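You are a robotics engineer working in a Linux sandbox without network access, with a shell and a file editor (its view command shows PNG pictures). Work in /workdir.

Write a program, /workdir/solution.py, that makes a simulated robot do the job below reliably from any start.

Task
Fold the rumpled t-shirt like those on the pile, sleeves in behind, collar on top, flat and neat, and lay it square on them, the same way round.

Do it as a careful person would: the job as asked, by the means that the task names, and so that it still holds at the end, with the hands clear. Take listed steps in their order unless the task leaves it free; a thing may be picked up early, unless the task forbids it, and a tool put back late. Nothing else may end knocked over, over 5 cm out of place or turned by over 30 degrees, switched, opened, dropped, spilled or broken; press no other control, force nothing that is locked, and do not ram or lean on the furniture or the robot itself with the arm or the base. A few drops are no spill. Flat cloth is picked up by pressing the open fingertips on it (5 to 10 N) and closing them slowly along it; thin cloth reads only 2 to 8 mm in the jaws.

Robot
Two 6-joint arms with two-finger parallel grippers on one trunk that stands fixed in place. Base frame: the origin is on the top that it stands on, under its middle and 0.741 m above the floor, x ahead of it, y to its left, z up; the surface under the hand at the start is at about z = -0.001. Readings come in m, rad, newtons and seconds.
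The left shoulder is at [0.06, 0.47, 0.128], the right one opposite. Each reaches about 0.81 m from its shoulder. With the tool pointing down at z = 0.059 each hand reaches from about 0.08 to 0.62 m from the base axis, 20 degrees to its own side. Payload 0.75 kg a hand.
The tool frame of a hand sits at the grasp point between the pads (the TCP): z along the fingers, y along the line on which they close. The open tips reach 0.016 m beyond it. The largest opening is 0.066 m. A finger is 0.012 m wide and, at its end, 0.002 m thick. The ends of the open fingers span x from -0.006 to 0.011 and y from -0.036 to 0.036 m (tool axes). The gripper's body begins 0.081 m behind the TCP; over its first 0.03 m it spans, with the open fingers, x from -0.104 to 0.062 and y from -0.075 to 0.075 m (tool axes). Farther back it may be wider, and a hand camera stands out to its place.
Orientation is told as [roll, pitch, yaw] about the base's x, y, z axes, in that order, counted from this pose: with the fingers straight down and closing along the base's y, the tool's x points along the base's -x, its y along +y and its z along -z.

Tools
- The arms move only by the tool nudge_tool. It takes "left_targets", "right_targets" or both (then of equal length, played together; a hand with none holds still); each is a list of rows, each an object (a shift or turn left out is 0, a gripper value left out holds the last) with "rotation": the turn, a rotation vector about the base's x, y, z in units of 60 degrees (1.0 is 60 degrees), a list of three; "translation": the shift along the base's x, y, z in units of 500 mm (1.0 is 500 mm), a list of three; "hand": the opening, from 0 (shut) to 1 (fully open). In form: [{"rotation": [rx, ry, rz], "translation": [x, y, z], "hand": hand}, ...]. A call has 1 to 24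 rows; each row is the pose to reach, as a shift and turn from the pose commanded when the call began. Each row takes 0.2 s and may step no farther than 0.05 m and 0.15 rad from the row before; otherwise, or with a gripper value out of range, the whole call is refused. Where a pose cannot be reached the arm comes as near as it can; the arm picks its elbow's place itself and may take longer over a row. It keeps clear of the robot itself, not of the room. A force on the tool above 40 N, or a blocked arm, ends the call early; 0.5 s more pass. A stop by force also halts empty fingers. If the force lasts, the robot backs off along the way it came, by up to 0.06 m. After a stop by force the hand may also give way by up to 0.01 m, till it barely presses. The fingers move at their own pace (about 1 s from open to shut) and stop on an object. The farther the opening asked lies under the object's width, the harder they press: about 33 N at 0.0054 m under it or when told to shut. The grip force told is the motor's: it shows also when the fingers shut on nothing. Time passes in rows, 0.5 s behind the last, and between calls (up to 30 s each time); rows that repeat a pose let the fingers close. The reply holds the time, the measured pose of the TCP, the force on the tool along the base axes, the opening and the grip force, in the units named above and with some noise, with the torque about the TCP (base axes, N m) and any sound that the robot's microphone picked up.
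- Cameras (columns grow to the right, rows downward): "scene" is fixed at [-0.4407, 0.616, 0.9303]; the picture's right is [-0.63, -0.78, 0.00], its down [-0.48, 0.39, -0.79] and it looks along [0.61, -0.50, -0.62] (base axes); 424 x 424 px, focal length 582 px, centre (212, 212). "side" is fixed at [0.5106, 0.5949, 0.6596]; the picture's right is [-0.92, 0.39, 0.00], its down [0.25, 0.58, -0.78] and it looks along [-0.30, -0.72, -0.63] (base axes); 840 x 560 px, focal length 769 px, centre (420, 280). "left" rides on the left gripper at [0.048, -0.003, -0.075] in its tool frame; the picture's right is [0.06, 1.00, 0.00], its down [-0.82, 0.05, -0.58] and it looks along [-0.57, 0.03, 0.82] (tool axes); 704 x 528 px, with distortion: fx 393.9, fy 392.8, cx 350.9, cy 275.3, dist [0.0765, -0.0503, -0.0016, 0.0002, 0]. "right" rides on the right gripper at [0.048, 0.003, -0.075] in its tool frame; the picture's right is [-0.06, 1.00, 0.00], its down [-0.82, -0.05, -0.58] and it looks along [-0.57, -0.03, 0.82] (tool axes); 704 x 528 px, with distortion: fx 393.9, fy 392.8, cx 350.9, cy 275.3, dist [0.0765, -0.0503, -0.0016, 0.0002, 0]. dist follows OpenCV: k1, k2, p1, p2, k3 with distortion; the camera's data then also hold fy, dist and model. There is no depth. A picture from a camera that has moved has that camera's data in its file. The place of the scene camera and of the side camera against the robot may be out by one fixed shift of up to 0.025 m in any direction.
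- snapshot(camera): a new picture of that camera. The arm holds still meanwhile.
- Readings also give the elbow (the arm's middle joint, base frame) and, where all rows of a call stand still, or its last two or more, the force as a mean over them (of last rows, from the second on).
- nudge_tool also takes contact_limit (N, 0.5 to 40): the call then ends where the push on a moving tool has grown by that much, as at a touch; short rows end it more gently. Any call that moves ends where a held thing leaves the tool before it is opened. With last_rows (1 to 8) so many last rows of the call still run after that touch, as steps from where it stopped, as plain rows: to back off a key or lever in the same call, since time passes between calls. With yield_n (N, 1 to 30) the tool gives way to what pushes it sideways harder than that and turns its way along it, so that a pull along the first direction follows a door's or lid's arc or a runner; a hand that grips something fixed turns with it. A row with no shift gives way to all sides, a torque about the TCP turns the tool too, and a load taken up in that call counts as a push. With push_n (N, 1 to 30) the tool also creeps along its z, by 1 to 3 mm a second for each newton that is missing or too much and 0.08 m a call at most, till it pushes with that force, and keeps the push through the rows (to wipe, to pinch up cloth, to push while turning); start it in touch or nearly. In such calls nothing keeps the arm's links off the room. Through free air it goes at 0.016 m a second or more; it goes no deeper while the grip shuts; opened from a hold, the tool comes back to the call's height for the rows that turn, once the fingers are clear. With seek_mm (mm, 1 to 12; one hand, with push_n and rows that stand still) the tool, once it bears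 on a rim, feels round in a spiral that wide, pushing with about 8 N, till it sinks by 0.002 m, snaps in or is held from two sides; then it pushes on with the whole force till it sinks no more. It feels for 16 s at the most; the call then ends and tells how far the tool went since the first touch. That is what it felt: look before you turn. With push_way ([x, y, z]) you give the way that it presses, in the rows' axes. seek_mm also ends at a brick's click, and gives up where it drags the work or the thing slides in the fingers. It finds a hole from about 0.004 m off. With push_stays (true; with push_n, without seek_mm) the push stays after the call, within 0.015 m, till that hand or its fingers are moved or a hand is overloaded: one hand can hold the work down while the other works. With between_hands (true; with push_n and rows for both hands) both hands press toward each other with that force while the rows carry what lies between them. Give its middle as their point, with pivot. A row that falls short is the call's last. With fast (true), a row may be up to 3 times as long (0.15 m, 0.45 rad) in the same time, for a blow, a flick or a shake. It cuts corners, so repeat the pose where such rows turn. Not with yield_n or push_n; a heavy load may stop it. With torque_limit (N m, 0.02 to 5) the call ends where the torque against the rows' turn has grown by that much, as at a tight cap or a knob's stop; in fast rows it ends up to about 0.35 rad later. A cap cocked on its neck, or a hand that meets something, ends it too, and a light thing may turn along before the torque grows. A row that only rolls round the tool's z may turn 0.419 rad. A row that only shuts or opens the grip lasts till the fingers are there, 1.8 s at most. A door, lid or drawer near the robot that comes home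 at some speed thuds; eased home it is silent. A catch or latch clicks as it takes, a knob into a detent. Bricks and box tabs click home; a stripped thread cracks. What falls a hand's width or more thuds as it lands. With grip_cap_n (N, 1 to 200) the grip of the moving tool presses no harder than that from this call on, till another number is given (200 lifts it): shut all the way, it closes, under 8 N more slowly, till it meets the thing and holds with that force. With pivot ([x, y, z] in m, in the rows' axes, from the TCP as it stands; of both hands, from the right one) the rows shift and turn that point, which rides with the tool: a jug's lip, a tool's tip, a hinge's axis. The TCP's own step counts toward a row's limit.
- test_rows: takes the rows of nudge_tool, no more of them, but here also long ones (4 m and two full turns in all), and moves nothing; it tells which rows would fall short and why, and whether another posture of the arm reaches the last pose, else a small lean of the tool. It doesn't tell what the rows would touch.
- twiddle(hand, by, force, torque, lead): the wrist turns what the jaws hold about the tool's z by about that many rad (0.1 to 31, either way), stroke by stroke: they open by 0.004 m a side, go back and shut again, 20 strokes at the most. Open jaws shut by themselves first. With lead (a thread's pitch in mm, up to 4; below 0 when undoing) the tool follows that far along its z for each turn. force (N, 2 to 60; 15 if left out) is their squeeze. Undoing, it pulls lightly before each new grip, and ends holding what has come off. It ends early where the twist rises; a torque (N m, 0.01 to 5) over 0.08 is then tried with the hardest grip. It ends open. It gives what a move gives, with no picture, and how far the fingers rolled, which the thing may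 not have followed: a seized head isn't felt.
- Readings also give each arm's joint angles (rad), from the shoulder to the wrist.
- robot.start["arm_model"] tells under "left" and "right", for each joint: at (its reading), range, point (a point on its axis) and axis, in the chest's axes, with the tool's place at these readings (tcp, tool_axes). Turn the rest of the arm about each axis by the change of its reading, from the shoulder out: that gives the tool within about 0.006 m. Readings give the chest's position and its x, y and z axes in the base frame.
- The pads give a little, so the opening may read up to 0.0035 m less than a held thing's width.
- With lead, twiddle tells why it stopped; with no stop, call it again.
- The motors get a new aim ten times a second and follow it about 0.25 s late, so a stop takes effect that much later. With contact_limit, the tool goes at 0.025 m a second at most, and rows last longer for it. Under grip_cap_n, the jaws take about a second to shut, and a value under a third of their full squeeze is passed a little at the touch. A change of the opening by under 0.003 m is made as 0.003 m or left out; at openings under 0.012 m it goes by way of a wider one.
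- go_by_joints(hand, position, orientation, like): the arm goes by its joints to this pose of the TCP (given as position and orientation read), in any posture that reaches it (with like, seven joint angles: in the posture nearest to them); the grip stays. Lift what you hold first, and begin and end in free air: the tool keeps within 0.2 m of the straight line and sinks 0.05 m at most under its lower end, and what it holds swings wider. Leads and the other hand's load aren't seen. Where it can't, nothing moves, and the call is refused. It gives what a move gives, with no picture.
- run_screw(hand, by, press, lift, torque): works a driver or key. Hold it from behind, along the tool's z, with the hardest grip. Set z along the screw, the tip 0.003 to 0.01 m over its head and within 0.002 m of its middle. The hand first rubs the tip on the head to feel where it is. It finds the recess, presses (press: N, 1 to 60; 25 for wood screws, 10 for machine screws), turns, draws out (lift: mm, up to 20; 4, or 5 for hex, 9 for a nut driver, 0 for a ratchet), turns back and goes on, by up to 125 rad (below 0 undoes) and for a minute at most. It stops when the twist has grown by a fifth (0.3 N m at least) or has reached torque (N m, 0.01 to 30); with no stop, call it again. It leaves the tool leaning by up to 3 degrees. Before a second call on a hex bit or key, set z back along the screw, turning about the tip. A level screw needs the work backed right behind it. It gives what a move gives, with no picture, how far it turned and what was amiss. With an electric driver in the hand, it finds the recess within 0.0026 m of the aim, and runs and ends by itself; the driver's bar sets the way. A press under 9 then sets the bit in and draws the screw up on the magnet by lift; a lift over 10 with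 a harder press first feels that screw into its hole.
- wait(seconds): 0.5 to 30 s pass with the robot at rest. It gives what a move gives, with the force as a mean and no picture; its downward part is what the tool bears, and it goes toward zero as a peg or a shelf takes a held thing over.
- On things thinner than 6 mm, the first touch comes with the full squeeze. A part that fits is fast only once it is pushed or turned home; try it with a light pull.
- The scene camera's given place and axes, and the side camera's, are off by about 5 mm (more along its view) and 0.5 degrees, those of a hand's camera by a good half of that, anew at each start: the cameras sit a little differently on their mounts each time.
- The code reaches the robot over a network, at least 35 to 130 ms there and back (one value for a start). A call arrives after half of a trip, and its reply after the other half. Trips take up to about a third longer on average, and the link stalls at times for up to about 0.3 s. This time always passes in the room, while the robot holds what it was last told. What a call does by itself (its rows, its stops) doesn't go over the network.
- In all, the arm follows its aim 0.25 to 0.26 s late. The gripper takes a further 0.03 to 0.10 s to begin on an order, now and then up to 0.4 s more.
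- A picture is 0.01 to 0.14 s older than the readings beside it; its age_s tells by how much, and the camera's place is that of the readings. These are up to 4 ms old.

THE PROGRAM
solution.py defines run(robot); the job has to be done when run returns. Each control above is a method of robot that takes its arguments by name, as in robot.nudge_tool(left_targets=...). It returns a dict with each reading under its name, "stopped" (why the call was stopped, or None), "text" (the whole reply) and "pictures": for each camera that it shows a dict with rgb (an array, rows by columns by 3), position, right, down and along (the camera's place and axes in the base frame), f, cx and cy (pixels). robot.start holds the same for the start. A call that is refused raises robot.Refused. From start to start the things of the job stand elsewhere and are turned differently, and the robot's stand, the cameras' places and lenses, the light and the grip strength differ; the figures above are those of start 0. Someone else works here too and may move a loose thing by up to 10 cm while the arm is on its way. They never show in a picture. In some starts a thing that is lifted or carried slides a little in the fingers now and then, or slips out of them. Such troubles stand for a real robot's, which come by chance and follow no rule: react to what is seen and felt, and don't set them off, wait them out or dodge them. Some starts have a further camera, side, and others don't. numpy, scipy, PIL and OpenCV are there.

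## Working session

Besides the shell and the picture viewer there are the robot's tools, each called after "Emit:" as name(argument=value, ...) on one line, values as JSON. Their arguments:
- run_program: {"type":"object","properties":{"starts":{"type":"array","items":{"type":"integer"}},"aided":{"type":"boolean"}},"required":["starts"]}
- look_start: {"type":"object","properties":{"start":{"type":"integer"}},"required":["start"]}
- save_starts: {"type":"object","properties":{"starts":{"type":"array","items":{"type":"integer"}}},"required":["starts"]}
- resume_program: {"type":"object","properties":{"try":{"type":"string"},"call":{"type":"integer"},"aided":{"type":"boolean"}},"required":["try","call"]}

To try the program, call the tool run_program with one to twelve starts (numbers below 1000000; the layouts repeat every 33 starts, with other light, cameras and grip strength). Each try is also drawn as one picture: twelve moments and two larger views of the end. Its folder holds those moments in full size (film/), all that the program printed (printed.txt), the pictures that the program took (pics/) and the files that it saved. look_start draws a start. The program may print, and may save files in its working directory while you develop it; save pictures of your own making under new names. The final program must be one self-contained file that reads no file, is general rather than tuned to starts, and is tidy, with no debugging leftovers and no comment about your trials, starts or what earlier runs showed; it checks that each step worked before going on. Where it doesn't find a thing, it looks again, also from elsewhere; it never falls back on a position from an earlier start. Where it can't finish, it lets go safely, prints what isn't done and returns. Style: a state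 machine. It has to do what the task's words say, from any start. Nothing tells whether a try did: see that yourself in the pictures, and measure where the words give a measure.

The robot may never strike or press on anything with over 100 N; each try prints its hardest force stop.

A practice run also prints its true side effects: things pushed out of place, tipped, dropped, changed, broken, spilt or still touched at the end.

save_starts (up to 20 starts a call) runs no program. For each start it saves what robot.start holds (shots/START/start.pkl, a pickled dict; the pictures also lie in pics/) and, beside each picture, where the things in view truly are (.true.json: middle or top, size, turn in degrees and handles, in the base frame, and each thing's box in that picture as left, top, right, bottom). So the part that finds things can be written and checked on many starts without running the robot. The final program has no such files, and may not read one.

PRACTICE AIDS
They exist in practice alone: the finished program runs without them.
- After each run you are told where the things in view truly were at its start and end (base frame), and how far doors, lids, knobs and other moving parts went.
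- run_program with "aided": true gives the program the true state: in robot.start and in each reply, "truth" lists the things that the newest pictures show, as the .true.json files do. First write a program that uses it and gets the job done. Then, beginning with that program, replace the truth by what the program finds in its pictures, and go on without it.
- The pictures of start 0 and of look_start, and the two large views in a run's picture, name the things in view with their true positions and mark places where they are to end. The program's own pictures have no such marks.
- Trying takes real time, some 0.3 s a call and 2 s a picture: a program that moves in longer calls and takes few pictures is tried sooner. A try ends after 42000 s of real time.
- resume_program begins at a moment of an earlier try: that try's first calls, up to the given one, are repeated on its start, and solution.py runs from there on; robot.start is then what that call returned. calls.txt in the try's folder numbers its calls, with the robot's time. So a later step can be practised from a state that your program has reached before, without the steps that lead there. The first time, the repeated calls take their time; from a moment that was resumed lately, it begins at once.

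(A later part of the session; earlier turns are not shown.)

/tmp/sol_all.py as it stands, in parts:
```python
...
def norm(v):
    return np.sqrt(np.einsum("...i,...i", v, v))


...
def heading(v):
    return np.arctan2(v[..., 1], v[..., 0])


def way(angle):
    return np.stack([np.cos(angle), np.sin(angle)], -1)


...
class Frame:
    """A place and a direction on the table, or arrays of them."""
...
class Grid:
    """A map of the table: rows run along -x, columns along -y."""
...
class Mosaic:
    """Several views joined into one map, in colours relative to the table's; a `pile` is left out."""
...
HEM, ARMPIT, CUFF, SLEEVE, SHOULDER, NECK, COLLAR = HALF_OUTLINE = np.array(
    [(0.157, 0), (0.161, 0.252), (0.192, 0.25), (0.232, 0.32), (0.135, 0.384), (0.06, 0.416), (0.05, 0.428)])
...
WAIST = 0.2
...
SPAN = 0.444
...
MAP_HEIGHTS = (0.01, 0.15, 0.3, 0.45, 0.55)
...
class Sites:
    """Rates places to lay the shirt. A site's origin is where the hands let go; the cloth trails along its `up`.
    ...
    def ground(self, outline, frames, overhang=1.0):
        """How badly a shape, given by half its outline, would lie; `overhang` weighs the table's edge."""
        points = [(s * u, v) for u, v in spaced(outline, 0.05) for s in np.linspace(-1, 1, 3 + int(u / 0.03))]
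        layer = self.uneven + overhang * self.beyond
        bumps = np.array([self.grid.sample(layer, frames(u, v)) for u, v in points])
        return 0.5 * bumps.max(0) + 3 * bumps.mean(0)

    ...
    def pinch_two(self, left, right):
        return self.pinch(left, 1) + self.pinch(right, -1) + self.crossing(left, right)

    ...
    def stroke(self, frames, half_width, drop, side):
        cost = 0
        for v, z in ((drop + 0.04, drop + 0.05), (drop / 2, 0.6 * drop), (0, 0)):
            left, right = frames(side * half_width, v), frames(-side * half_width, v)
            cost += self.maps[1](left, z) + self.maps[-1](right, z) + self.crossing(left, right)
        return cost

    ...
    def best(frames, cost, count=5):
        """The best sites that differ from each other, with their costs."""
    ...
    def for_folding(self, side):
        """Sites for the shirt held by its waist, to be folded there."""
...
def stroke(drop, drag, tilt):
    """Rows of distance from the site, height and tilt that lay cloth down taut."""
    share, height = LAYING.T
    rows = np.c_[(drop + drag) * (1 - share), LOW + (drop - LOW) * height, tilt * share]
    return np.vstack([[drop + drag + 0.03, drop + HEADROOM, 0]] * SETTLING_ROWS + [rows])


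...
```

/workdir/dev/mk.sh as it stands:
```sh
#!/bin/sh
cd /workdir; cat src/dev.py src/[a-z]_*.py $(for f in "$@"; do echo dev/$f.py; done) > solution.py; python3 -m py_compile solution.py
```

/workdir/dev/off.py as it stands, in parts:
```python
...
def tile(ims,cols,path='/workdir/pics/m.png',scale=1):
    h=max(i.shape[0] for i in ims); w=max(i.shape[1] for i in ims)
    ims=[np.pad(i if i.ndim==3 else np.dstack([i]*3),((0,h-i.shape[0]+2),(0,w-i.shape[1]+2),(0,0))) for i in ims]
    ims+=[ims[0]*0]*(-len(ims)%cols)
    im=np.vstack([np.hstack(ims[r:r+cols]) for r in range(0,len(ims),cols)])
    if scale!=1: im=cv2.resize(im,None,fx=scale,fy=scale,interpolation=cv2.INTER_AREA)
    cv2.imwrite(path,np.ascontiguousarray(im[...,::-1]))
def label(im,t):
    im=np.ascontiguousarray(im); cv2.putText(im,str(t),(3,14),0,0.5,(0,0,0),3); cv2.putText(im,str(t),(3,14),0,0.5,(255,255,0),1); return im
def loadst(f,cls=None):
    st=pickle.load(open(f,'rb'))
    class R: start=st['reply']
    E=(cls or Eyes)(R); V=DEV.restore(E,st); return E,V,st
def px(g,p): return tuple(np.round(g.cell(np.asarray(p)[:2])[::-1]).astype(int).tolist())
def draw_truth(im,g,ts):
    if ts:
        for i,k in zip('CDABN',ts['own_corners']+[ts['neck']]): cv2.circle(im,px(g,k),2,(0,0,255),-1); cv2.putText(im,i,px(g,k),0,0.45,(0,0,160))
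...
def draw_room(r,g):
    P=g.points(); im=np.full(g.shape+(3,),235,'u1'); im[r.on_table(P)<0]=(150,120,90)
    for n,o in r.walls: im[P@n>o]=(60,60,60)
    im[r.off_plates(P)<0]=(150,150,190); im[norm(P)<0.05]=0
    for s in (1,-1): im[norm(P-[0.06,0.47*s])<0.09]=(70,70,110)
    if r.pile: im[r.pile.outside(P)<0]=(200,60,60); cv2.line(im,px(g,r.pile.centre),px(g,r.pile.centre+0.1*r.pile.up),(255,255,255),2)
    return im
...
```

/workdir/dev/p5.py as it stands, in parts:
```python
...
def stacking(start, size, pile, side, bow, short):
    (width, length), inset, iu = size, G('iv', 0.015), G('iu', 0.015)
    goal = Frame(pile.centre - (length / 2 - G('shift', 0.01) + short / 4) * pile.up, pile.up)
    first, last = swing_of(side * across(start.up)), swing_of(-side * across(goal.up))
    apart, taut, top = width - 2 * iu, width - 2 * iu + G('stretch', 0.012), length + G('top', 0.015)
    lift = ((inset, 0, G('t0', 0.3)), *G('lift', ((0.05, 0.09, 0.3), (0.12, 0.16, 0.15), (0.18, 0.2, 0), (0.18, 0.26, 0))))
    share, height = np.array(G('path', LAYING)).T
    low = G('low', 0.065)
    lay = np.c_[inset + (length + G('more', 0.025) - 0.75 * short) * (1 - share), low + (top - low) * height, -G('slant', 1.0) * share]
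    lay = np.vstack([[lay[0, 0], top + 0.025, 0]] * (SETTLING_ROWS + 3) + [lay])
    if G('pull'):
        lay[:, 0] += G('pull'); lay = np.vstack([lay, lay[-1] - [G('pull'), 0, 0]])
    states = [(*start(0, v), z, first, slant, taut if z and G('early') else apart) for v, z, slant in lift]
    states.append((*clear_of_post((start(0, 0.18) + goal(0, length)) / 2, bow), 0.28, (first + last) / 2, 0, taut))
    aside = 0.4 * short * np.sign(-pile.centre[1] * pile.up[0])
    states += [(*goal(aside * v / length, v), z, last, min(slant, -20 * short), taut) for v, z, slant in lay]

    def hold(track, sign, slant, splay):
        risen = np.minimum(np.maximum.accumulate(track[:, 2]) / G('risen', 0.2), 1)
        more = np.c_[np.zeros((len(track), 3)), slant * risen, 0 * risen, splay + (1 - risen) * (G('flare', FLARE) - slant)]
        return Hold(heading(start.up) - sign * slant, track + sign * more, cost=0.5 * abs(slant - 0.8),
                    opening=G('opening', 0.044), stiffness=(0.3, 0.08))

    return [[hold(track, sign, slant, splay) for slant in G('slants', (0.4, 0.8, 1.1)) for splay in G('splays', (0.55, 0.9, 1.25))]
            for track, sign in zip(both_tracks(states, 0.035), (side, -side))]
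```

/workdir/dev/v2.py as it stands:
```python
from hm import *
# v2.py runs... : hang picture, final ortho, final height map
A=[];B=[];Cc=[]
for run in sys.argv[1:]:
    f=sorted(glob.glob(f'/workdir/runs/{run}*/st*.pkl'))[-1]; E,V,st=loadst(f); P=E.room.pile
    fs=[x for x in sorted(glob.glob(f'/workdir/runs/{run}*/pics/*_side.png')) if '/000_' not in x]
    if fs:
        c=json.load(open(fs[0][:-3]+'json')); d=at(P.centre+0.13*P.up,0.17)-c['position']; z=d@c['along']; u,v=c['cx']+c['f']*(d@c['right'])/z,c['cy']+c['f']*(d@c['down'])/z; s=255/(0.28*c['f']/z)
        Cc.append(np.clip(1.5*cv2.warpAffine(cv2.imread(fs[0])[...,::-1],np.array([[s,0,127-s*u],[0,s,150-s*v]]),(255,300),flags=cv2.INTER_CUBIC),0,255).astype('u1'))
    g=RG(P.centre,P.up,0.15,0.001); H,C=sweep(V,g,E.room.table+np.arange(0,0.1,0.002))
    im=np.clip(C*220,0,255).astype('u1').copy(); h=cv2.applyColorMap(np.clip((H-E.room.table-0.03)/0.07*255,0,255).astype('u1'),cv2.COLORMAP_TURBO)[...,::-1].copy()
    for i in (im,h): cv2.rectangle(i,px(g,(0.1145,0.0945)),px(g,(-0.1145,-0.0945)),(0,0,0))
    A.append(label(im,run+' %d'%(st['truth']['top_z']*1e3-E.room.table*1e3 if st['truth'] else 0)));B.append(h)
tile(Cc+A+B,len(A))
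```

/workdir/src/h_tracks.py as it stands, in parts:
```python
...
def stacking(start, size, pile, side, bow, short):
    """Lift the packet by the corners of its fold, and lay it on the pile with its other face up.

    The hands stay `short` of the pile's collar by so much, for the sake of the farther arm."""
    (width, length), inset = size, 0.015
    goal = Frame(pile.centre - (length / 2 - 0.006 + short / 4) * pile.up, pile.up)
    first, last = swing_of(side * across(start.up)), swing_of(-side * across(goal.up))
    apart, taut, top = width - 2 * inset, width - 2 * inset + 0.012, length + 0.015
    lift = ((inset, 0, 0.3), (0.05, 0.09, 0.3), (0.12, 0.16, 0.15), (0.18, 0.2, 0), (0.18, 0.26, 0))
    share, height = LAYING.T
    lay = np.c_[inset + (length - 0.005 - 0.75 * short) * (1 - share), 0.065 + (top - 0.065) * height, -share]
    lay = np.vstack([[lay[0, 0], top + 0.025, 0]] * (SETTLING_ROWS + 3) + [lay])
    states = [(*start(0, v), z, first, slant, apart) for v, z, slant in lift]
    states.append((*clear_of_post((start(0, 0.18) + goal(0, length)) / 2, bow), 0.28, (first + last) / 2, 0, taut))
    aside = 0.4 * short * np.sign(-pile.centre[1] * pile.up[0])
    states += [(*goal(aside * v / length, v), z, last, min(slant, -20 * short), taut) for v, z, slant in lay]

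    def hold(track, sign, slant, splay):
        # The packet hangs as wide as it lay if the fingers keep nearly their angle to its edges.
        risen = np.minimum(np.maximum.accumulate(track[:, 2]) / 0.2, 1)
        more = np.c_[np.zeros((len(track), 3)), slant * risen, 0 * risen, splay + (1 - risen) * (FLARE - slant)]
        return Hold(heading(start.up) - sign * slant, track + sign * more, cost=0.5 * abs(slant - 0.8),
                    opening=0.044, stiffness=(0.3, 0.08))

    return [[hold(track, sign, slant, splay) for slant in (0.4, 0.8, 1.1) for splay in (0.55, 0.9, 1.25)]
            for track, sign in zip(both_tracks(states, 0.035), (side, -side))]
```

View /workdir/pics/m.png

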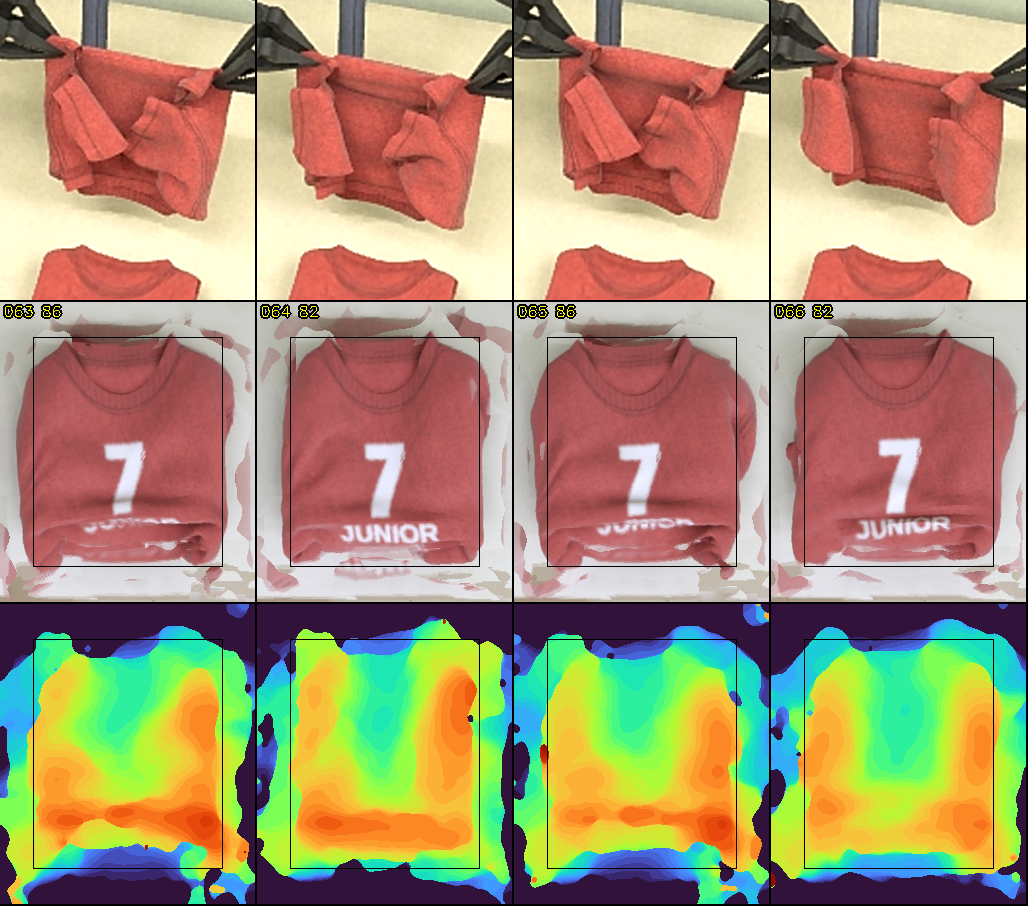

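```bash
cd /workdir/dev && python3 - <<'EOF'
s=open('p5.py').read()
s=s.replace("min(slant, -20 * short), taut) for v, z, slant in lay]","min(slant, -20 * short), taut - G('relax', 0) * (z < 0.1)) for v, z, slant in lay]")
open('p5.py','w').write(s)
EOF
cat > queue.txt <<'EOF'
dict(iv=0.006, slant=0.3, shift=0.005)
dict(iv=0.003, iu=0.012, opening=0.036, shift=0.005)
dict(iv=0.005, slants=(1.1,), splays=(0.9,1.25), low=0.055, shift=0.005)
dict(iv=0.006, relax=0.015, shift=0.005)
EOF
./mk.sh p5
```

```text
(no output)
```

Emit:
resume_program(try="058_start31", call=188, aided=true)

```text
start 31: the program ran to its end; ended at 395 s after 38 calls; force stops 0; side effects: none; picture: runs/067_start31/film.png
truly, at the start (base frame, m): red t-shirt middle [0.184, -0.171, 0.019], its own corners (two of the hem, then the upper outer ends) [[0.24, -0.166, 0.0], [0.179, -0.176, -0.001], [0.174, -0.102, -0.001], [0.188, -0.294, -0.001]], the middle of its top edge [0.129, -0.189, -0.001], 22% lying open; cleaner bottle middle [0.494, 0.831, 0.045], turned 83.0 degrees; suede brush middle [0.419, 0.87, 0.014], turned 173.0 degrees
truly, at the end (base frame, m): red t-shirt middle [0.345, 0.047, 0.052], its own corners (two of the hem, then the upper outer ends) [[0.248, 0.024, 0.041], [0.277, 0.105, 0.053], [0.293, 0.064, 0.04], [0.36, -0.027, 0.047]], the middle of its top edge [0.227, 0.056, 0.041], 29% lying open; folded red t-shirt middle [0.316, 0.055, 0.029], turned 84.0 degrees; folded red t-shirt middle [0.306, 0.053, 0.008], turned 82.0 degrees
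```

Emit:
resume_program(try="058_start31", call=188, aided=true)

```text
start 31: the program ran to its end; ended at 397 s after 38 calls; force stops 0; side effects: none; picture: runs/068_start31/film.png
truly, at the start (base frame, m): red t-shirt middle [0.184, -0.171, 0.019], its own corners (two of the hem, then the upper outer ends) [[0.24, -0.166, 0.0], [0.179, -0.176, -0.001], [0.174, -0.102, -0.001], [0.188, -0.294, -0.001]], the middle of its top edge [0.129, -0.189, -0.001], 22% lying open; cleaner bottle middle [0.494, 0.831, 0.045], turned 83.0 degrees; suede brush middle [0.419, 0.87, 0.014], turned 173.0 degrees
truly, at the end (base frame, m): red t-shirt middle [0.33, 0.058, 0.053], its own corners (two of the hem, then the upper outer ends) [[0.232, 0.024, 0.041], [0.268, 0.133, 0.053], [0.323, 0.085, 0.04], [0.312, -0.036, 0.045]], the middle of its top edge [0.211, 0.069, 0.042], 32% lying open; folded red t-shirt middle [0.316, 0.055, 0.029], turned 84.0 degrees; folded red t-shirt middle [0.306, 0.053, 0.008], turned 82.0 degrees
```

Emit:
resume_program(try="058_start31", call=188, aided=true)

```text
start 31: the program ran to its end; ended at 397 s after 38 calls; force stops 0; side effects: none; picture: runs/069_start31/film.png
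truly, at the start (base frame, m): red t-shirt middle [0.184, -0.171, 0.019], its own corners (two of the hem, then the upper outer ends) [[0.24, -0.166, 0.0], [0.179, -0.176, -0.001], [0.174, -0.102, -0.001], [0.188, -0.294, -0.001]], the middle of its top edge [0.129, -0.189, -0.001], 22% lying open; cleaner bottle middle [0.494, 0.831, 0.045], turned 83.0 degrees; suede brush middle [0.419, 0.87, 0.014], turned 173.0 degrees
truly, at the end (base frame, m): red t-shirt middle [0.33, 0.051, 0.053], its own corners (two of the hem, then the upper outer ends) [[0.235, 0.009, 0.041], [0.265, 0.116, 0.049], [0.294, 0.089, 0.042], [0.321, -0.026, 0.046]], the middle of its top edge [0.215, 0.061, 0.042], 31% lying open; folded red t-shirt middle [0.316, 0.055, 0.029], turned 84.0 degrees; folded red t-shirt middle [0.306, 0.053, 0.008], turned 82.0 degrees
```

Emit:
resume_program(try="058_start31", call=188, aided=true)

```text
start 31: the program ran to its end; ended at 397 s after 38 calls; force stops 0; side effects: none; picture: runs/070_start31/film.png
truly, at the start (base frame, m): red t-shirt middle [0.184, -0.171, 0.019], its own corners (two of the hem, then the upper outer ends) [[0.24, -0.166, 0.0], [0.179, -0.176, -0.001], [0.174, -0.102, -0.001], [0.188, -0.294, -0.001]], the middle of its top edge [0.129, -0.189, -0.001], 22% lying open; cleaner bottle middle [0.494, 0.831, 0.045], turned 83.0 degrees; suede brush middle [0.419, 0.87, 0.014], turned 173.0 degrees
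truly, at the end (base frame, m): red t-shirt middle [0.334, 0.052, 0.054], its own corners (two of the hem, then the upper outer ends) [[0.238, 0.016, 0.043], [0.26, 0.119, 0.051], [0.325, 0.084, 0.04], [0.346, -0.022, 0.045]], the middle of its top edge [0.214, 0.058, 0.044], 29% lying open; folded red t-shirt middle [0.316, 0.055, 0.029], turned 84.0 degrees; folded red t-shirt middle [0.306, 0.053, 0.008], turned 82.0 degrees
```

```bash
cd /workdir/dev && grep -h "pinch\|CRASH" ../runs/0{67,68,69,70}*/log.txt; python3 v2.py 067 068 069 070
```

```text
[58 c207] pinch 0 [0.0048, 0.0055]
[59 c207] pinch 0 [0.0036, 0.0053]
[57 c207] pinch 0 [0.0055, 0.0067]
[60 c207] pinch 0 [0.0058, 0.0055]
```

View /workdir/pics/m.png

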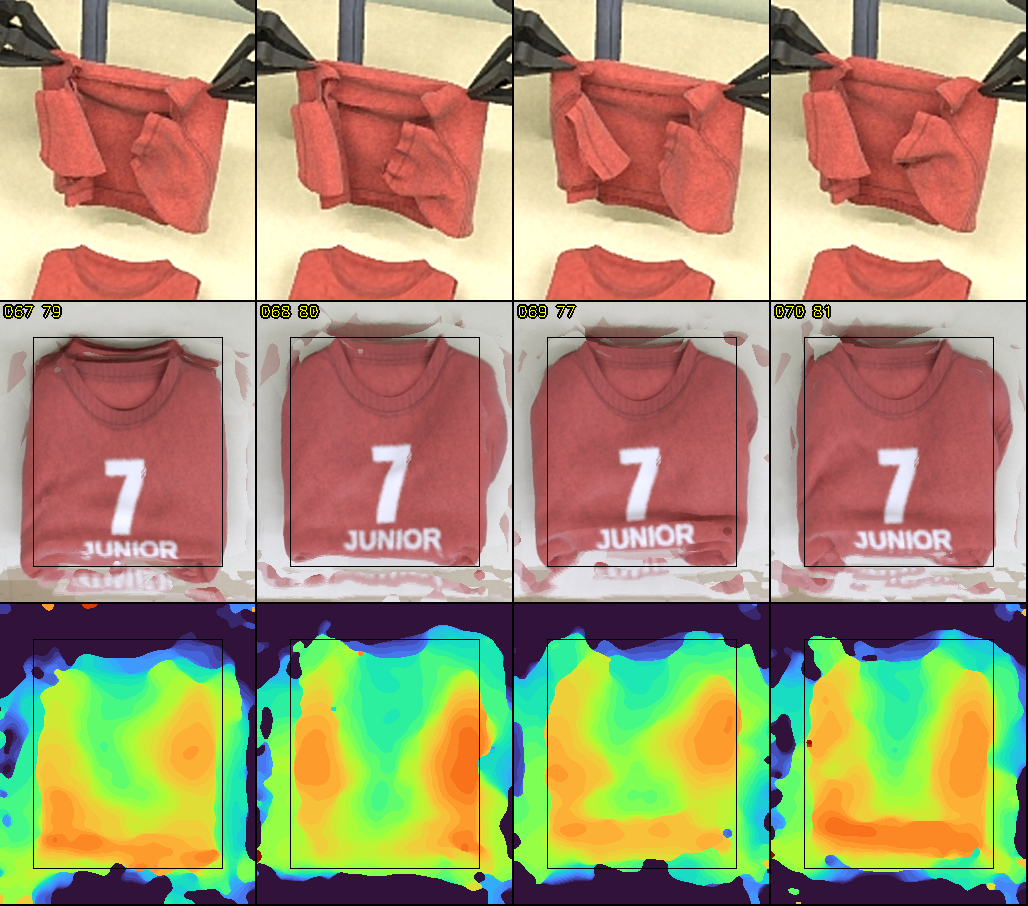

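```bash
cd /workdir/dev && cat ed.py && python3 - <<'EOF'
from ed import *
f='/workdir/src/h_tracks.py'
s=open(f).read()
s=s.replace("(width, length), inset = size, 0.015","(width, length), inset = size, 0.005")
s=s.replace("(length / 2 - 0.006 + short / 4)","(length / 2 - 0.02 + short / 4)")
s=s.replace("apart, taut, top = width - 2 * inset, width - 2 * inset + 0.012, length + 0.015","apart, taut, top = width - 0.029, width - 0.017, length + 0.015")
s=s.replace("(length - 0.005 - 0.75 * short) * (1 - share), 0.065 + (top - 0.065) * height, -share]","(length + 0.015 - 0.75 * short) * (1 - share), 0.06 + (top - 0.06) * height, -0.3 * share]")
open(f,'w').write(s)
EOF
cat > t21.py <<'EOF'
from off import *
ims=[]
for f in sys.argv[2:]:
    E,V,st=loadst(f); g=Grid((-0.35,-0.72),(0.72,0.72),0.0024); im=draw_room(E.room,g)
    m=Mosaic(V,g,E.room.table+0.005); c=np.clip(m.colour*220,0,255).astype('u1'); im[m.seen]=(0.35*im+0.65*c)[m.seen].astype('u1')
    site=st['job']['memory']['site']
    if site: F=Frame(**site); cv2.polylines(im,[np.array([px(g,F(u,v)) for u,v in ((.16,0),(.247,.12),(0,.225),(-.247,.12),(-.16,0))])],True,(0,150,0))
    draw_truth(im,g,st['truth']); ims.append(label(im,f[8:]))
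tile(ims,int(sys.argv[1]))
EOF
R=../runs/058_start; python3 t21.py 2 ${R}26/st07.pkl ${R}29/st05.pkl ${R}2/st01.pkl ${R}2/st02.pkl ${R}2/st03.pkl ${R}31/st03.pkl
```

```text
def sub(f,a,b):
    f='/workdir/'+f; s=open(f).read(); assert s.count(a)==1,(f,a,s.count(a)); open(f,'w').write(s.replace(a,b))
def between(f,a,b,new):
    f='/workdir/'+f; s=open(f).read(); i=s.index(a); j=s.index(b,i+1) if b else len(s); open(f,'w').write(s[:i]+new+s[j:])
```

View /workdir/pics/m.png

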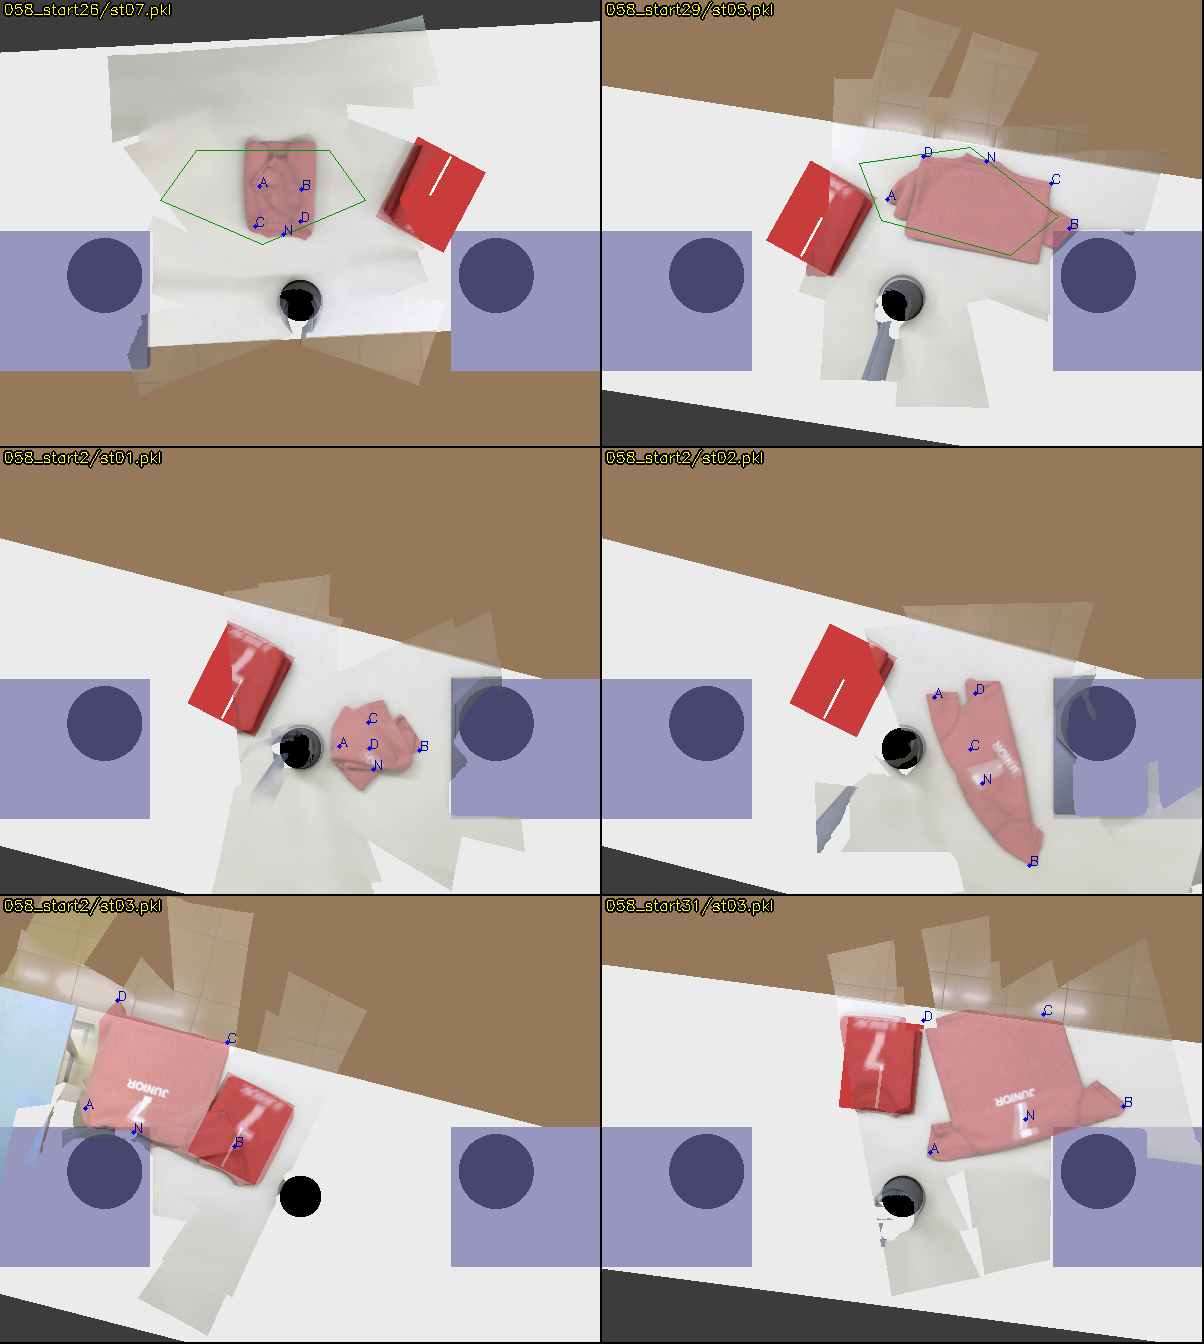

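```bash
cd /workdir && sed -n '1,/^class Packet/p' src/b_vision.py
```

```text
# ---------------------------------------------------------------- pictures

# Where the open fingers show in a hand camera, as shares of the picture's width and height.
FINGER_OUTLINES = (np.array([[0, 0.40], [0.325, 0.30], [0.35, 0.44], [0.195, 1], [0, 1]]),
                   np.array([[1, 0.33], [0.675, 0.275], [0.66, 0.44], [0.805, 1], [1, 1]]))
REDNESS = 0.38


class Grid:
    """A map of the table: rows run along -x, columns along -y."""

    def __init__(self, low, high, step):
        self.high, self.step = np.asarray(high, float), step
        self.shape = tuple(np.round((self.high - low) / step).astype(int))

    def points(self):
        return self.place(np.stack(np.indices(self.shape), -1))

    def place(self, cell):
        return self.high - np.asarray(cell) * self.step

    def cell(self, place):
        return (self.high - np.asarray(place)) / self.step

    def sample(self, image, place):
        cell = np.moveaxis(self.cell(place), -1, 0)
        return ndimage.map_coordinates(image, cell, order=1, mode="nearest")

    def polygon(self, corners):
        image = np.zeros(self.shape, np.uint8)
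        cv2.fillPoly(image, [np.round(self.cell(corners)[:, ::-1] * 16).astype(np.int32)], 1, shift=4)
        return image > 0


def disc(radius):
    size = 2 * int(round(radius)) + 1
    return cv2.getStructuringElement(cv2.MORPH_ELLIPSE, (size, size))


def grow(mask, radius):
    change = cv2.dilate if radius > 0 else cv2.erode
    return change(mask.astype(np.uint8), disc(abs(radius))) > 0


class View:
    """A picture of a hand camera, placed by the arm's calibration."""

    def __init__(self, picture, arm, joints):
        self.picture, self.arm, self.joints = picture, arm, joints
        self.rgb = np.ascontiguousarray(picture["rgb"], np.uint8)
        place, axes = arm.forward(joints)
        self.local_place = axes.T @ (np.asarray(picture["position"]) - place)
        self.local_axes = axes.T @ np.stack([picture[k] for k in ("right", "down", "along")], 1)
        self.free = np.full(self.rgb.shape[:2], 255, np.uint8)
        size = self.rgb.shape[1::-1]
        cv2.fillPoly(self.free, [(outline * size).astype(np.int32) for outline in FINGER_OUTLINES], 0)

    def pose(self, errors=None):
        errors = np.r_[self.arm.offsets, self.arm.mount] if errors is None else errors
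        place, axes = self.arm.forward(self.joints + errors[:6])
        return place + axes @ (self.local_place + errors[9:]), axes @ rot(errors[6:9]) @ self.local_axes

    def project(self, points):
        place, axes = self.pose()
        local = ((points - place) @ axes).astype(np.float32)
        depth = np.maximum(local[..., 2], 1e-3)
        x, y = local[..., 0] / depth, local[..., 1] / depth
        c = self.picture
        k1, k2, p1, p2, k3 = (float(k) for k in c.get("dist", np.zeros(5)))
        r = np.minimum(x * x + y * y, 1.6)
        bend = 1 + r * (k1 + r * (k2 + r * k3))
        u = c["cx"] + c["f"] * (x * bend + 2 * p1 * x * y + p2 * (r + 2 * x * x))
        v = c["cy"] + c.get("fy", c["f"]) * (y * bend + p1 * (r + 2 * y * y) + 2 * p2 * x * y)
        return np.where(r < 1.6, u, -9).astype(np.float32), v.astype(np.float32)

    def from_above(self, grid, height):
        """The picture cast on a level plane, and where it is free of the fingers."""
        u, v = self.project(np.dstack([grid.points(), np.full(grid.shape, height)]))
        return cv2.remap(self.rgb, u, v, cv2.INTER_LINEAR), cv2.remap(self.free, u, v, cv2.INTER_LINEAR) == 255

    def table_colour(self):
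        rgb, free = self.from_above(Grid((-0.1, -0.6), (0.5, 0.6), 0.008), 0.0)
        pixels = rgb[free & (redness(rgb) < REDNESS)].astype(np.float32)
        if len(pixels) < 20:
            return np.full(3, 160, np.float32)
        return np.median(pixels[pixels[:, 1] >= np.percentile(pixels[:, 1], 60)], 0)


def redness(rgb):
    rgb = cv2.GaussianBlur(rgb.astype(np.float32), (0, 0), 0.8)
    r, g, b = np.moveaxis(np.log(rgb + 3), -1, 0)
    return r - g - 0.5 * np.maximum(g - b, 0)


def find_features(view):
    grid, height = Grid((-0.12, -0.45), (0.5, 0.45), 0.001), 0.03
    rgb, free = view.from_above(grid, height)
    mask = grow(free, -7) & grow(redness(rgb) > REDNESS, 12)
    green = np.log(cv2.GaussianBlur(rgb[..., 1].astype(np.float32), (0, 0), 1.0) + 10)
    grey = np.clip((green - 2.5) * 80, 0, 255).astype(np.uint8)
    keys, codes = cv2.SIFT_create(400, contrastThreshold=0.015).detectAndCompute(grey, mask.astype(np.uint8))
    if len(keys) < 8:
        return None
    places = grid.place([k.pt[::-1] for k in keys])
    eye, axes = view.pose()
    rays = (np.c_[places, np.full(len(keys), height)] - eye) @ axes
    return places, rays, codes, np.radians([k.angle for k in keys]), np.array([k.size for k in keys])


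def match_views(views):
    """Rows of: two views' numbers, and the rays under which they see one spot of cloth."""
    features, found = [find_features(view) for view in views], []
    for i, a in enumerate(features):
        for j, b in enumerate(features[:i]):
            if a is None or b is None:
                continue
            pairs = [(m.distance, m.queryIdx, m.trainIdx) for m, rival in cv2.BFMatcher().knnMatch(a[2], b[2], k=2)
                     if m.distance < 0.75 * rival.distance]
            rows = [(i, j, *a[1][u], *b[1][v]) for _, u, v in sorted(pairs)
                    if norm(a[0][u] - b[0][v]) < 0.1 and abs(wrap(a[3][u] - b[3][v])) < 0.44
                    and 0.75 < a[4][u] / b[4][v] < 1.33 and a[4][u] < 16]
            if len(rows) >= 5:
                found += rows[:25]
    return np.array(found).reshape(-1, 8)


def calibrate(arms, views, touches):
    """Fit joint offsets and camera mounts so that the views agree and all touches are level.

    Returns the table's height and the spots that were triangulated."""
    matches = match_views(views)
    first, second = matches[:, :2].astype(int).T
    spread = np.r_[np.tile(np.r_[np.radians([0.6, 0.5, 0.5, 1.6, 1.2, 2.8, 0.25, 0.25, 0.25]), [0.002] * 3], 2), 0.006]
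    usual_table = -0.005

    def errors(x, arm):
        return x[:24].reshape(2, 12)[arms.index(arm)]

    def meet(x):
        eyes, axes = map(np.array, zip(*(view.pose(errors(x, view.arm)) for view in views)))
        a = np.einsum("nij,nj->ni", axes[first], matches[:, 2:5])
        b = np.einsum("nij,nj->ni", axes[second], matches[:, 5:8])
        a, b = a / a[:, 2:], b / b[:, 2:]
        foot = eyes[first] - a * eyes[first, 2:]
        gap, slant = foot - eyes[second] + b * eyes[second, 2:], a - b
        z = np.clip(-(gap * slant).sum(1) / ((slant ** 2).sum(1) + 1e-9), -0.02, 0.075)[:, None]
        return (gap + slant * z)[:, :2], foot + a * z

    def misfit(x, scale):
        miss = meet(x)[0]
        miss = unit(miss) * np.sqrt(np.log1p((norm(miss) / scale) ** 2))[:, None]
        level = [(tip_height(*arm.forward(q + errors(x, arm)[:6])) - usual_table - x[24]) / 0.001 for arm, q in touches]
        return np.r_[0.7 * miss.ravel(), level, x / spread]

    x = np.zeros(25)
    for scale in (0.02, 0.004, 0.0015):
        x = least_squares(misfit, x, x_scale=spread, max_nfev=12, args=(scale,)).x
    for arm in arms:
        arm.joints = arm.joints - arm.offsets + errors(x, arm)[:6]
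        arm.offsets, arm.mount = errors(x, arm)[:6], errors(x, arm)[6:]
    miss, spots = meet(x)
    DEV.log('cal', len(miss), np.percentile(norm(miss), [50, 80]) * 1e3, [np.degrees(a.offsets) for a in arms], usual_table + x[24])  #DEV
    return usual_table + x[24], spots[norm(miss) < 0.002]


def tip_height(place, axes):
    """Height of the lowest corner of the shut fingertips."""
    return min((place + axes @ [x, 0, TIP])[2] for x in (-0.006, 0.011))


class Mosaic:
    """Several views joined into one map, in colours relative to the table's; a `pile` is left out."""

    def __init__(self, views, grid, height, pile=None):
        self.grid = grid
        points = grid.points()
        colour = np.zeros(grid.shape + (3,), np.float32)
        weight = np.zeros(grid.shape, np.float32)
        red_votes, bare_votes = np.zeros(grid.shape, int), np.zeros(grid.shape, int)
        for view in views:
            rgb, free = view.from_above(grid, height)
            relative = rgb.astype(np.float32) / view.table_colour()
            red = redness(relative * 160) > REDNESS
            dark = ~red & (relative.max(2) < 0.42)
            free &= ~grow(grow(dark, -0.008 / grid.step), 0.014 / grid.step)
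            eye = view.pose()[0]
            if pile is not None:
                raised = points + (eye[:2] - points) * (pile.top - height) / (eye[2] - height)
                free &= np.minimum(pile.outside(points), pile.outside(raised)) > 0.016
            red_votes += free & red
            bare_votes += free & ~grow(grow(red, 0.008 / grid.step), -0.008 / grid.step) & ~dark
            distance = np.hypot(2.0 * norm(points - eye[:2]), eye[2])
            border = cv2.distanceTransform(free.astype(np.uint8), cv2.DIST_L2, 3) * grid.step
            share = (np.minimum(border / 0.04, 1) ** 2 * (0.4 / distance) ** 8).astype(np.float32)
            colour += relative * share[..., None]
            weight += share
        self.seen = weight > 0
        self.colour = colour / np.maximum(weight, 1e-30)[..., None]
        self.red = self.seen & (redness(self.colour * 160) > REDNESS)
        self.red_in_all = (red_votes > 0) & (bare_votes * 6 < red_votes)


def find_edges(mosaic):
    """The table's long edges as (normal, offset, whether a wall rises there)."""
    grid = mosaic.grid
    shade = np.log(cv2.GaussianBlur(mosaic.colour, (0, 0), 1.0) + 0.02)
    points = grid.points()
    plates = (points[..., 0] < PLATE_FRONT + 0.02) & (abs(points[..., 1]) > PLATE_INNER - 0.02)
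    usable = grow(mosaic.seen & ~grow(mosaic.red, 0.02 / grid.step) & ~plates, -4)
    layers = (shade[..., 1], 3 * (shade[..., 0] - shade[..., 1]), 2 * (shade[..., 1] - shade[..., 2]))
    offsets, run = np.arange(0.02, 0.76, 0.003), np.arange(-0.55, 0.55, 0.01)

    def contrast(normal):
        spots = offsets[:, None, None] * normal + run[:, None] * across(normal)
        valid = grid.sample(usable.astype(np.float32), spots) > 0.99
        steps = np.array([grid.sample(layer, spots + 0.006 * normal) - grid.sample(layer, spots - 0.006 * normal)
                          for layer in layers])
        return abs((np.clip(steps, -0.15, 0.15) * valid).sum(2)).sum(0) / (valid.sum(1) + 15)

    angles = np.radians(np.arange(-32, 32, 0.7))
    ahead = np.array([contrast(way(a)) * (offsets > 0.2) for a in angles])
    behind = np.array([contrast(-way(a)) * (offsets < 0.45) for a in angles])
    best = np.argmax(ahead.max(1) + behind.max(1))
    edges = []
    for normal, scores in ((way(angles[best]), ahead[best]), (-way(angles[best]), behind[best])):
        strong = np.flatnonzero((scores >= ndimage.maximum_filter1d(scores, 7)) & (scores > 0.7 * scores.max()))
        offset = offsets[strong[0]] if scores.max() > 0.06 else 0.25
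        beyond = usable & (points @ normal > offset + 0.03) & (abs(points[..., 1]) < 0.5)
        floor = beyond.sum() > 200 and np.median(layers[1][beyond]) > 0.15
        edges.append((normal, offset, not floor))
    return edges


def blobs(mask):
    labels, count = ndimage.label(mask)
    sizes = np.bincount(labels.ravel(), minlength=count + 1)[1:]
    return [labels == k + 1 for k in np.argsort(-sizes)[:4]]


def outline_of(mask, grid):
    """The outer border of a mask, counter-clockwise."""
    contours, _ = cv2.findContours(mask.astype(np.uint8), cv2.RETR_EXTERNAL, cv2.CHAIN_APPROX_NONE)
    line = grid.place(max(contours, key=cv2.contourArea)[:, 0, ::-1])
    return line if cv2.contourArea(line.astype(np.float32), True) > 0 else line[::-1]


class Packet:
```

```bash
cd /workdir/dev && cat > t22.py <<'EOF'
from off import *
E,V,st=loadst('../runs/058_start2/st01.pkl'); S=Sites(E.arms,E.room); a=E.right
for z in MAP_HEIGHTS[:4]: print(z,np.round(S.maps[-1](a.shoulder[:2]+np.arange(0.12,0.3,0.02)[:,None]*way(1.05),z),1))
fr=S.frames; side=1
parts=dict(stroke=S.stroke(fr,SPAN/2,SLEEVE[1],side),pinch=S.pinch_two(*(fr(s*side*HEM[0],SLEEVE[1]-WAIST) for s in (1,-1))))
end=S.maps[1](fr(SPAN/2,0))+S.maps[-1](fr(-SPAN/2,0)); parts['end']=end
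k=np.argsort(parts['pinch']+end)[:20000]; fr=fr[k]; parts={n:v[k] for n,v in parts.items()}
parts['top']=S.ground([(0.235, -0.005), (0.19, 0.07), (0.16, 0.07), (0.16, 0.17)], fr); parts['hem']=S.ground([(0.16, 0.2), (0.16, 0.33)], fr, overhang=0.03)
tot=sum(v for n,v in parts.items() if n!='stroke')
g=Grid((-0.45,-0.72),(0.6,0.72),0.0024); im=draw_room(E.room,g); im2=im.copy()
for i,(f,c) in enumerate(S.best(fr,tot,4)):
    j=(norm(fr.origin-f.origin)+norm(fr.up-f.up)).argmin(); print(f.origin,np.degrees(heading(f.up)).round(),{n:round(float(v[j]),1) for n,v in parts.items()})
    cv2.polylines(im,[np.array([px(g,f(u,v)) for u,v in ((.235,0),(.16,.07),(.16,.33),(-.16,.33),(-.16,.07),(-.235,0))])],True,(0,60*i,200))
for i,(f,c) in enumerate(S.for_folding(1)[:4]):
    print('fold',f.origin,np.degrees(heading(f.up)).round(),c); cv2.polylines(im2,[np.array([px(g,f(u,v)) for u,v in ((.16,0),(.247,.12),(0,.225),(-.247,.12),(-.16,0))])],True,(0,60*i,200))
tile([im,im2],2)
EOF
python3 t22.py
```

```text
0.01 [12.   8.8  0.4  0.1  0.   0.   0.   0.   0. ]
0.15 [12.   8.7  0.1  0.   0.   0.   0.   0.   0. ]
0.3 [12.   8.7  0.1  0.   0.   0.   0.   0.   0. ]
0.45 [12.   8.7  0.2  0.   0.   0.   0.   0.   0. ]
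[-0.15  -0.075] -98.0 {'stroke': 13.1, 'pinch': 1.0, 'end': 0.9, 'top': 0.0, 'hem': 0.8}
[ 0.015 -0.06 ] -75.0 {'stroke': 12.1, 'pinch': 0.1, 'end': 0.0, 'top': 0.6, 'hem': 2.1}
[ 0.06 -0.06] -83.0 {'stroke': 12.3, 'pinch': 0.3, 'end': 0.2, 'top': 0.3, 'hem': 2.2}
[-0.09  -0.075] -83.0 {'stroke': 12.2, 'pinch': 0.3, 'end': 0.1, 'top': 0.7, 'hem': 1.9}
fold [ 0.015 -0.06 ] -75.0 2.0322920451306157
fold [-0.06  -0.105] -67.0 2.27326963335989
fold [-0.03  -0.075] -75.0 2.523794836210893
fold [ 0.06 -0.06] -38.0 4.97701775600799
```

View /workdir/pics/m.png

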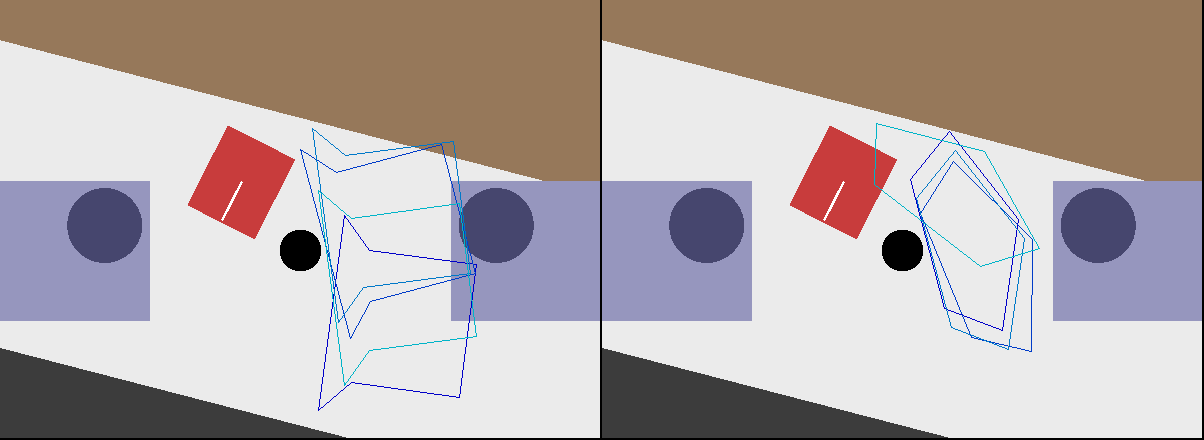

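```bash
cd /workdir/dev && grep -n "push_n" -B1 -A1 ../runs/058_start10/moves.txt | sed -n 9,24p | cut -c1-230; grep "cal\|hover" ../runs/058_start10/log.txt | head -8 | cut -c1-250; ls ../runs/058_start10/pics | grep png | sed -n 24,48p | tr '\n' ' '; cat mont.py
```

```text
38-[134 c65] t 119.8 4 {} | l [0.148 0.35  0.015] err [ 2. -0.  2.] F [1.2, -1.7, 3.3] op 0.45 0.0299 0.1
39:[153 c66] t 121.8 7 {'push_n': 5, 'push_way': [0, 0, -1]} | l [0.148 0.35  0.015] err [ 2. -1. -3.] F [0.9, -1.3, 4.7] op 0.45 0.0301 0.6
40-[173 c68] t 123.3 1 {} | l [0.148 0.35  0.008] err [ 2. -1.  4.] F [2.1, -1.8, 3.6] op 0.00 0.0 25.9
--
49-[218 c83] t 146.9 4 {} | l [0.152 0.358 0.023] err [3. 1. 2.] F [2.8, -0.6, 1.8] op 0.61 0.04 0.1
50:[233 c84] t 148.9 7 {'push_n': 7, 'push_way': [0, 0, -1]} | l [0.152 0.358 0.023] err [ 3.  0. -6.] F [1.9, -0.2, 3.1] op 0.61 0.04 0.1
51-[247 c86] t 150.4 1 {} | l [0.152 0.358 0.013] err [3. 0. 4.] F [2.3, -1.2, 2.9] op 0.00 0.0 25.6
--
60-[293 c101] t 176.8 4 {} | l [0.254 0.182 0.019] err [2. 1. 1.] F [2.5, -1.4, 8.4] op 0.76 0.0497 0.1
61:[319 c102] t 178.8 7 {'push_n': 9, 'push_way': [0, 0, -1]} | l [0.254 0.182 0.019] err [2. 1. 0.] F [1.2, -2.3, 10.5] op 0.76 0.0499 0.1
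62-[344 c104] t 180.3 1 {} | l [0.254 0.182 0.015] err [0. 1. 3.] F [-0.2, -0.3, 9.5] op 0.00 0.0048 32.5
--
76-[538 c127] t 224.7 4 {} | l [0.441 0.509 0.02 ] err [-1. -0.  0.] F [-1.8, -1.1, 8.8] op 0.45 0.0297 0.0 | r [0.255 0.202 0.03 ] err [-1. -2. -9.] F [0.2, 2.5, 3.3] op 0.45 0.0299 0.0
77:[563 c128] t 226.7 7 {'push_n': 5, 'push_way': [0, 0, -1]} | l [0.441 0.509 0.02 ] err [-1. -0.  0.] F [-0.3, 0.0, 7.7] op 0.45 0.0297 0.1 | r [0.255 0.202 0.03 ] err [  0.  -0. -19.] F [-1.3, -1.8, 7.0] op 0.45 0.0299 0.1
78-[591 c131] t 228.5 1 {} | l [0.441 0.509 0.016] err [-2. -0.  3.] F [0.8, -0.5, 4.0] op 0.00 0.0012 32.9 | r [0.255 0.202 0.007] err [-2.  0.  4.] F [-0.9, -2.8, 6.1] op 0.00 0.0 25.6
--
[56 c40] cal 1160 [0.559 1.523] [array([ 2.239, -0.277,  0.174, -6.54 ,  0.57 ,  0.491]), array([ 0.332, -0.106,  0.477,  0.057, -0.913, -3.129])] -0.005
[85 c53] cal 1156 [0.565 1.496] [array([ 2.234, -0.199,  0.17 , -6.534,  0.563,  0.456]), array([ 0.332, -0.2  ,  0.475,  0.04 , -0.903, -3.073])] -0.0075051343869929725
[127 c64] hover shift mm [0 0] changed cm2 0.0
[214 c82] hover shift mm [-2  0] changed cm2 0.0
[282 c100] hover shift mm [-2 -2] changed cm2 0.0
[529 c125] hover shift mm [ 4 -4] changed cm2 0.0
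[530 c126] hover shift mm [-2  6] changed cm2 0.0
[631 c146] hover shift mm [ 4 -2] changed cm2 0.0
073_left.png 075_left.png 077_left.png 081_left.png 085_left.png 092_left.png 094_left.png 096_left.png 098_left.png 102_left.png 105_left.png 112_left.png 115_left.png 117_left.png 119_left.png 123_left.png 126_left.png 137_left.png 139_left.png 142_left.png 144_left.png 146_left.png 148_left.png 152_left.png 153_right.png import sys,cv2,numpy as np,os
# mont.py out cols width files...
out,cols,w=sys.argv[1],int(sys.argv[2]),int(sys.argv[3]); ims=[]
for f in sys.argv[4:]:
    im=cv2.imread(f)
    if im is None: continue
    im=cv2.resize(im,(w,int(im.shape[0]*w/im.shape[1])),interpolation=cv2.INTER_AREA if im.shape[1]>w else cv2.INTER_CUBIC)
    t=f.replace('runs/','').replace('pics/','').replace('start','s').replace('.png','').replace('.jpg','')
    cv2.putText(im,t,(3,14),0,0.45,(0,0,0),3);cv2.putText(im,t,(3,14),0,0.45,(0,255,255),1); ims.append(im)
rows=[]
for r in range(0,len(ims),cols):
    R=ims[r:r+cols]; h=max(i.shape[0] for i in R)
    R=[np.pad(i,((0,h-i.shape[0]),(0,0),(0,0))) for i in R]; R+=[R[0]*0]*(cols-len(R)); rows.append(np.hstack(R))
cv2.imwrite(out,np.vstack(rows))
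```

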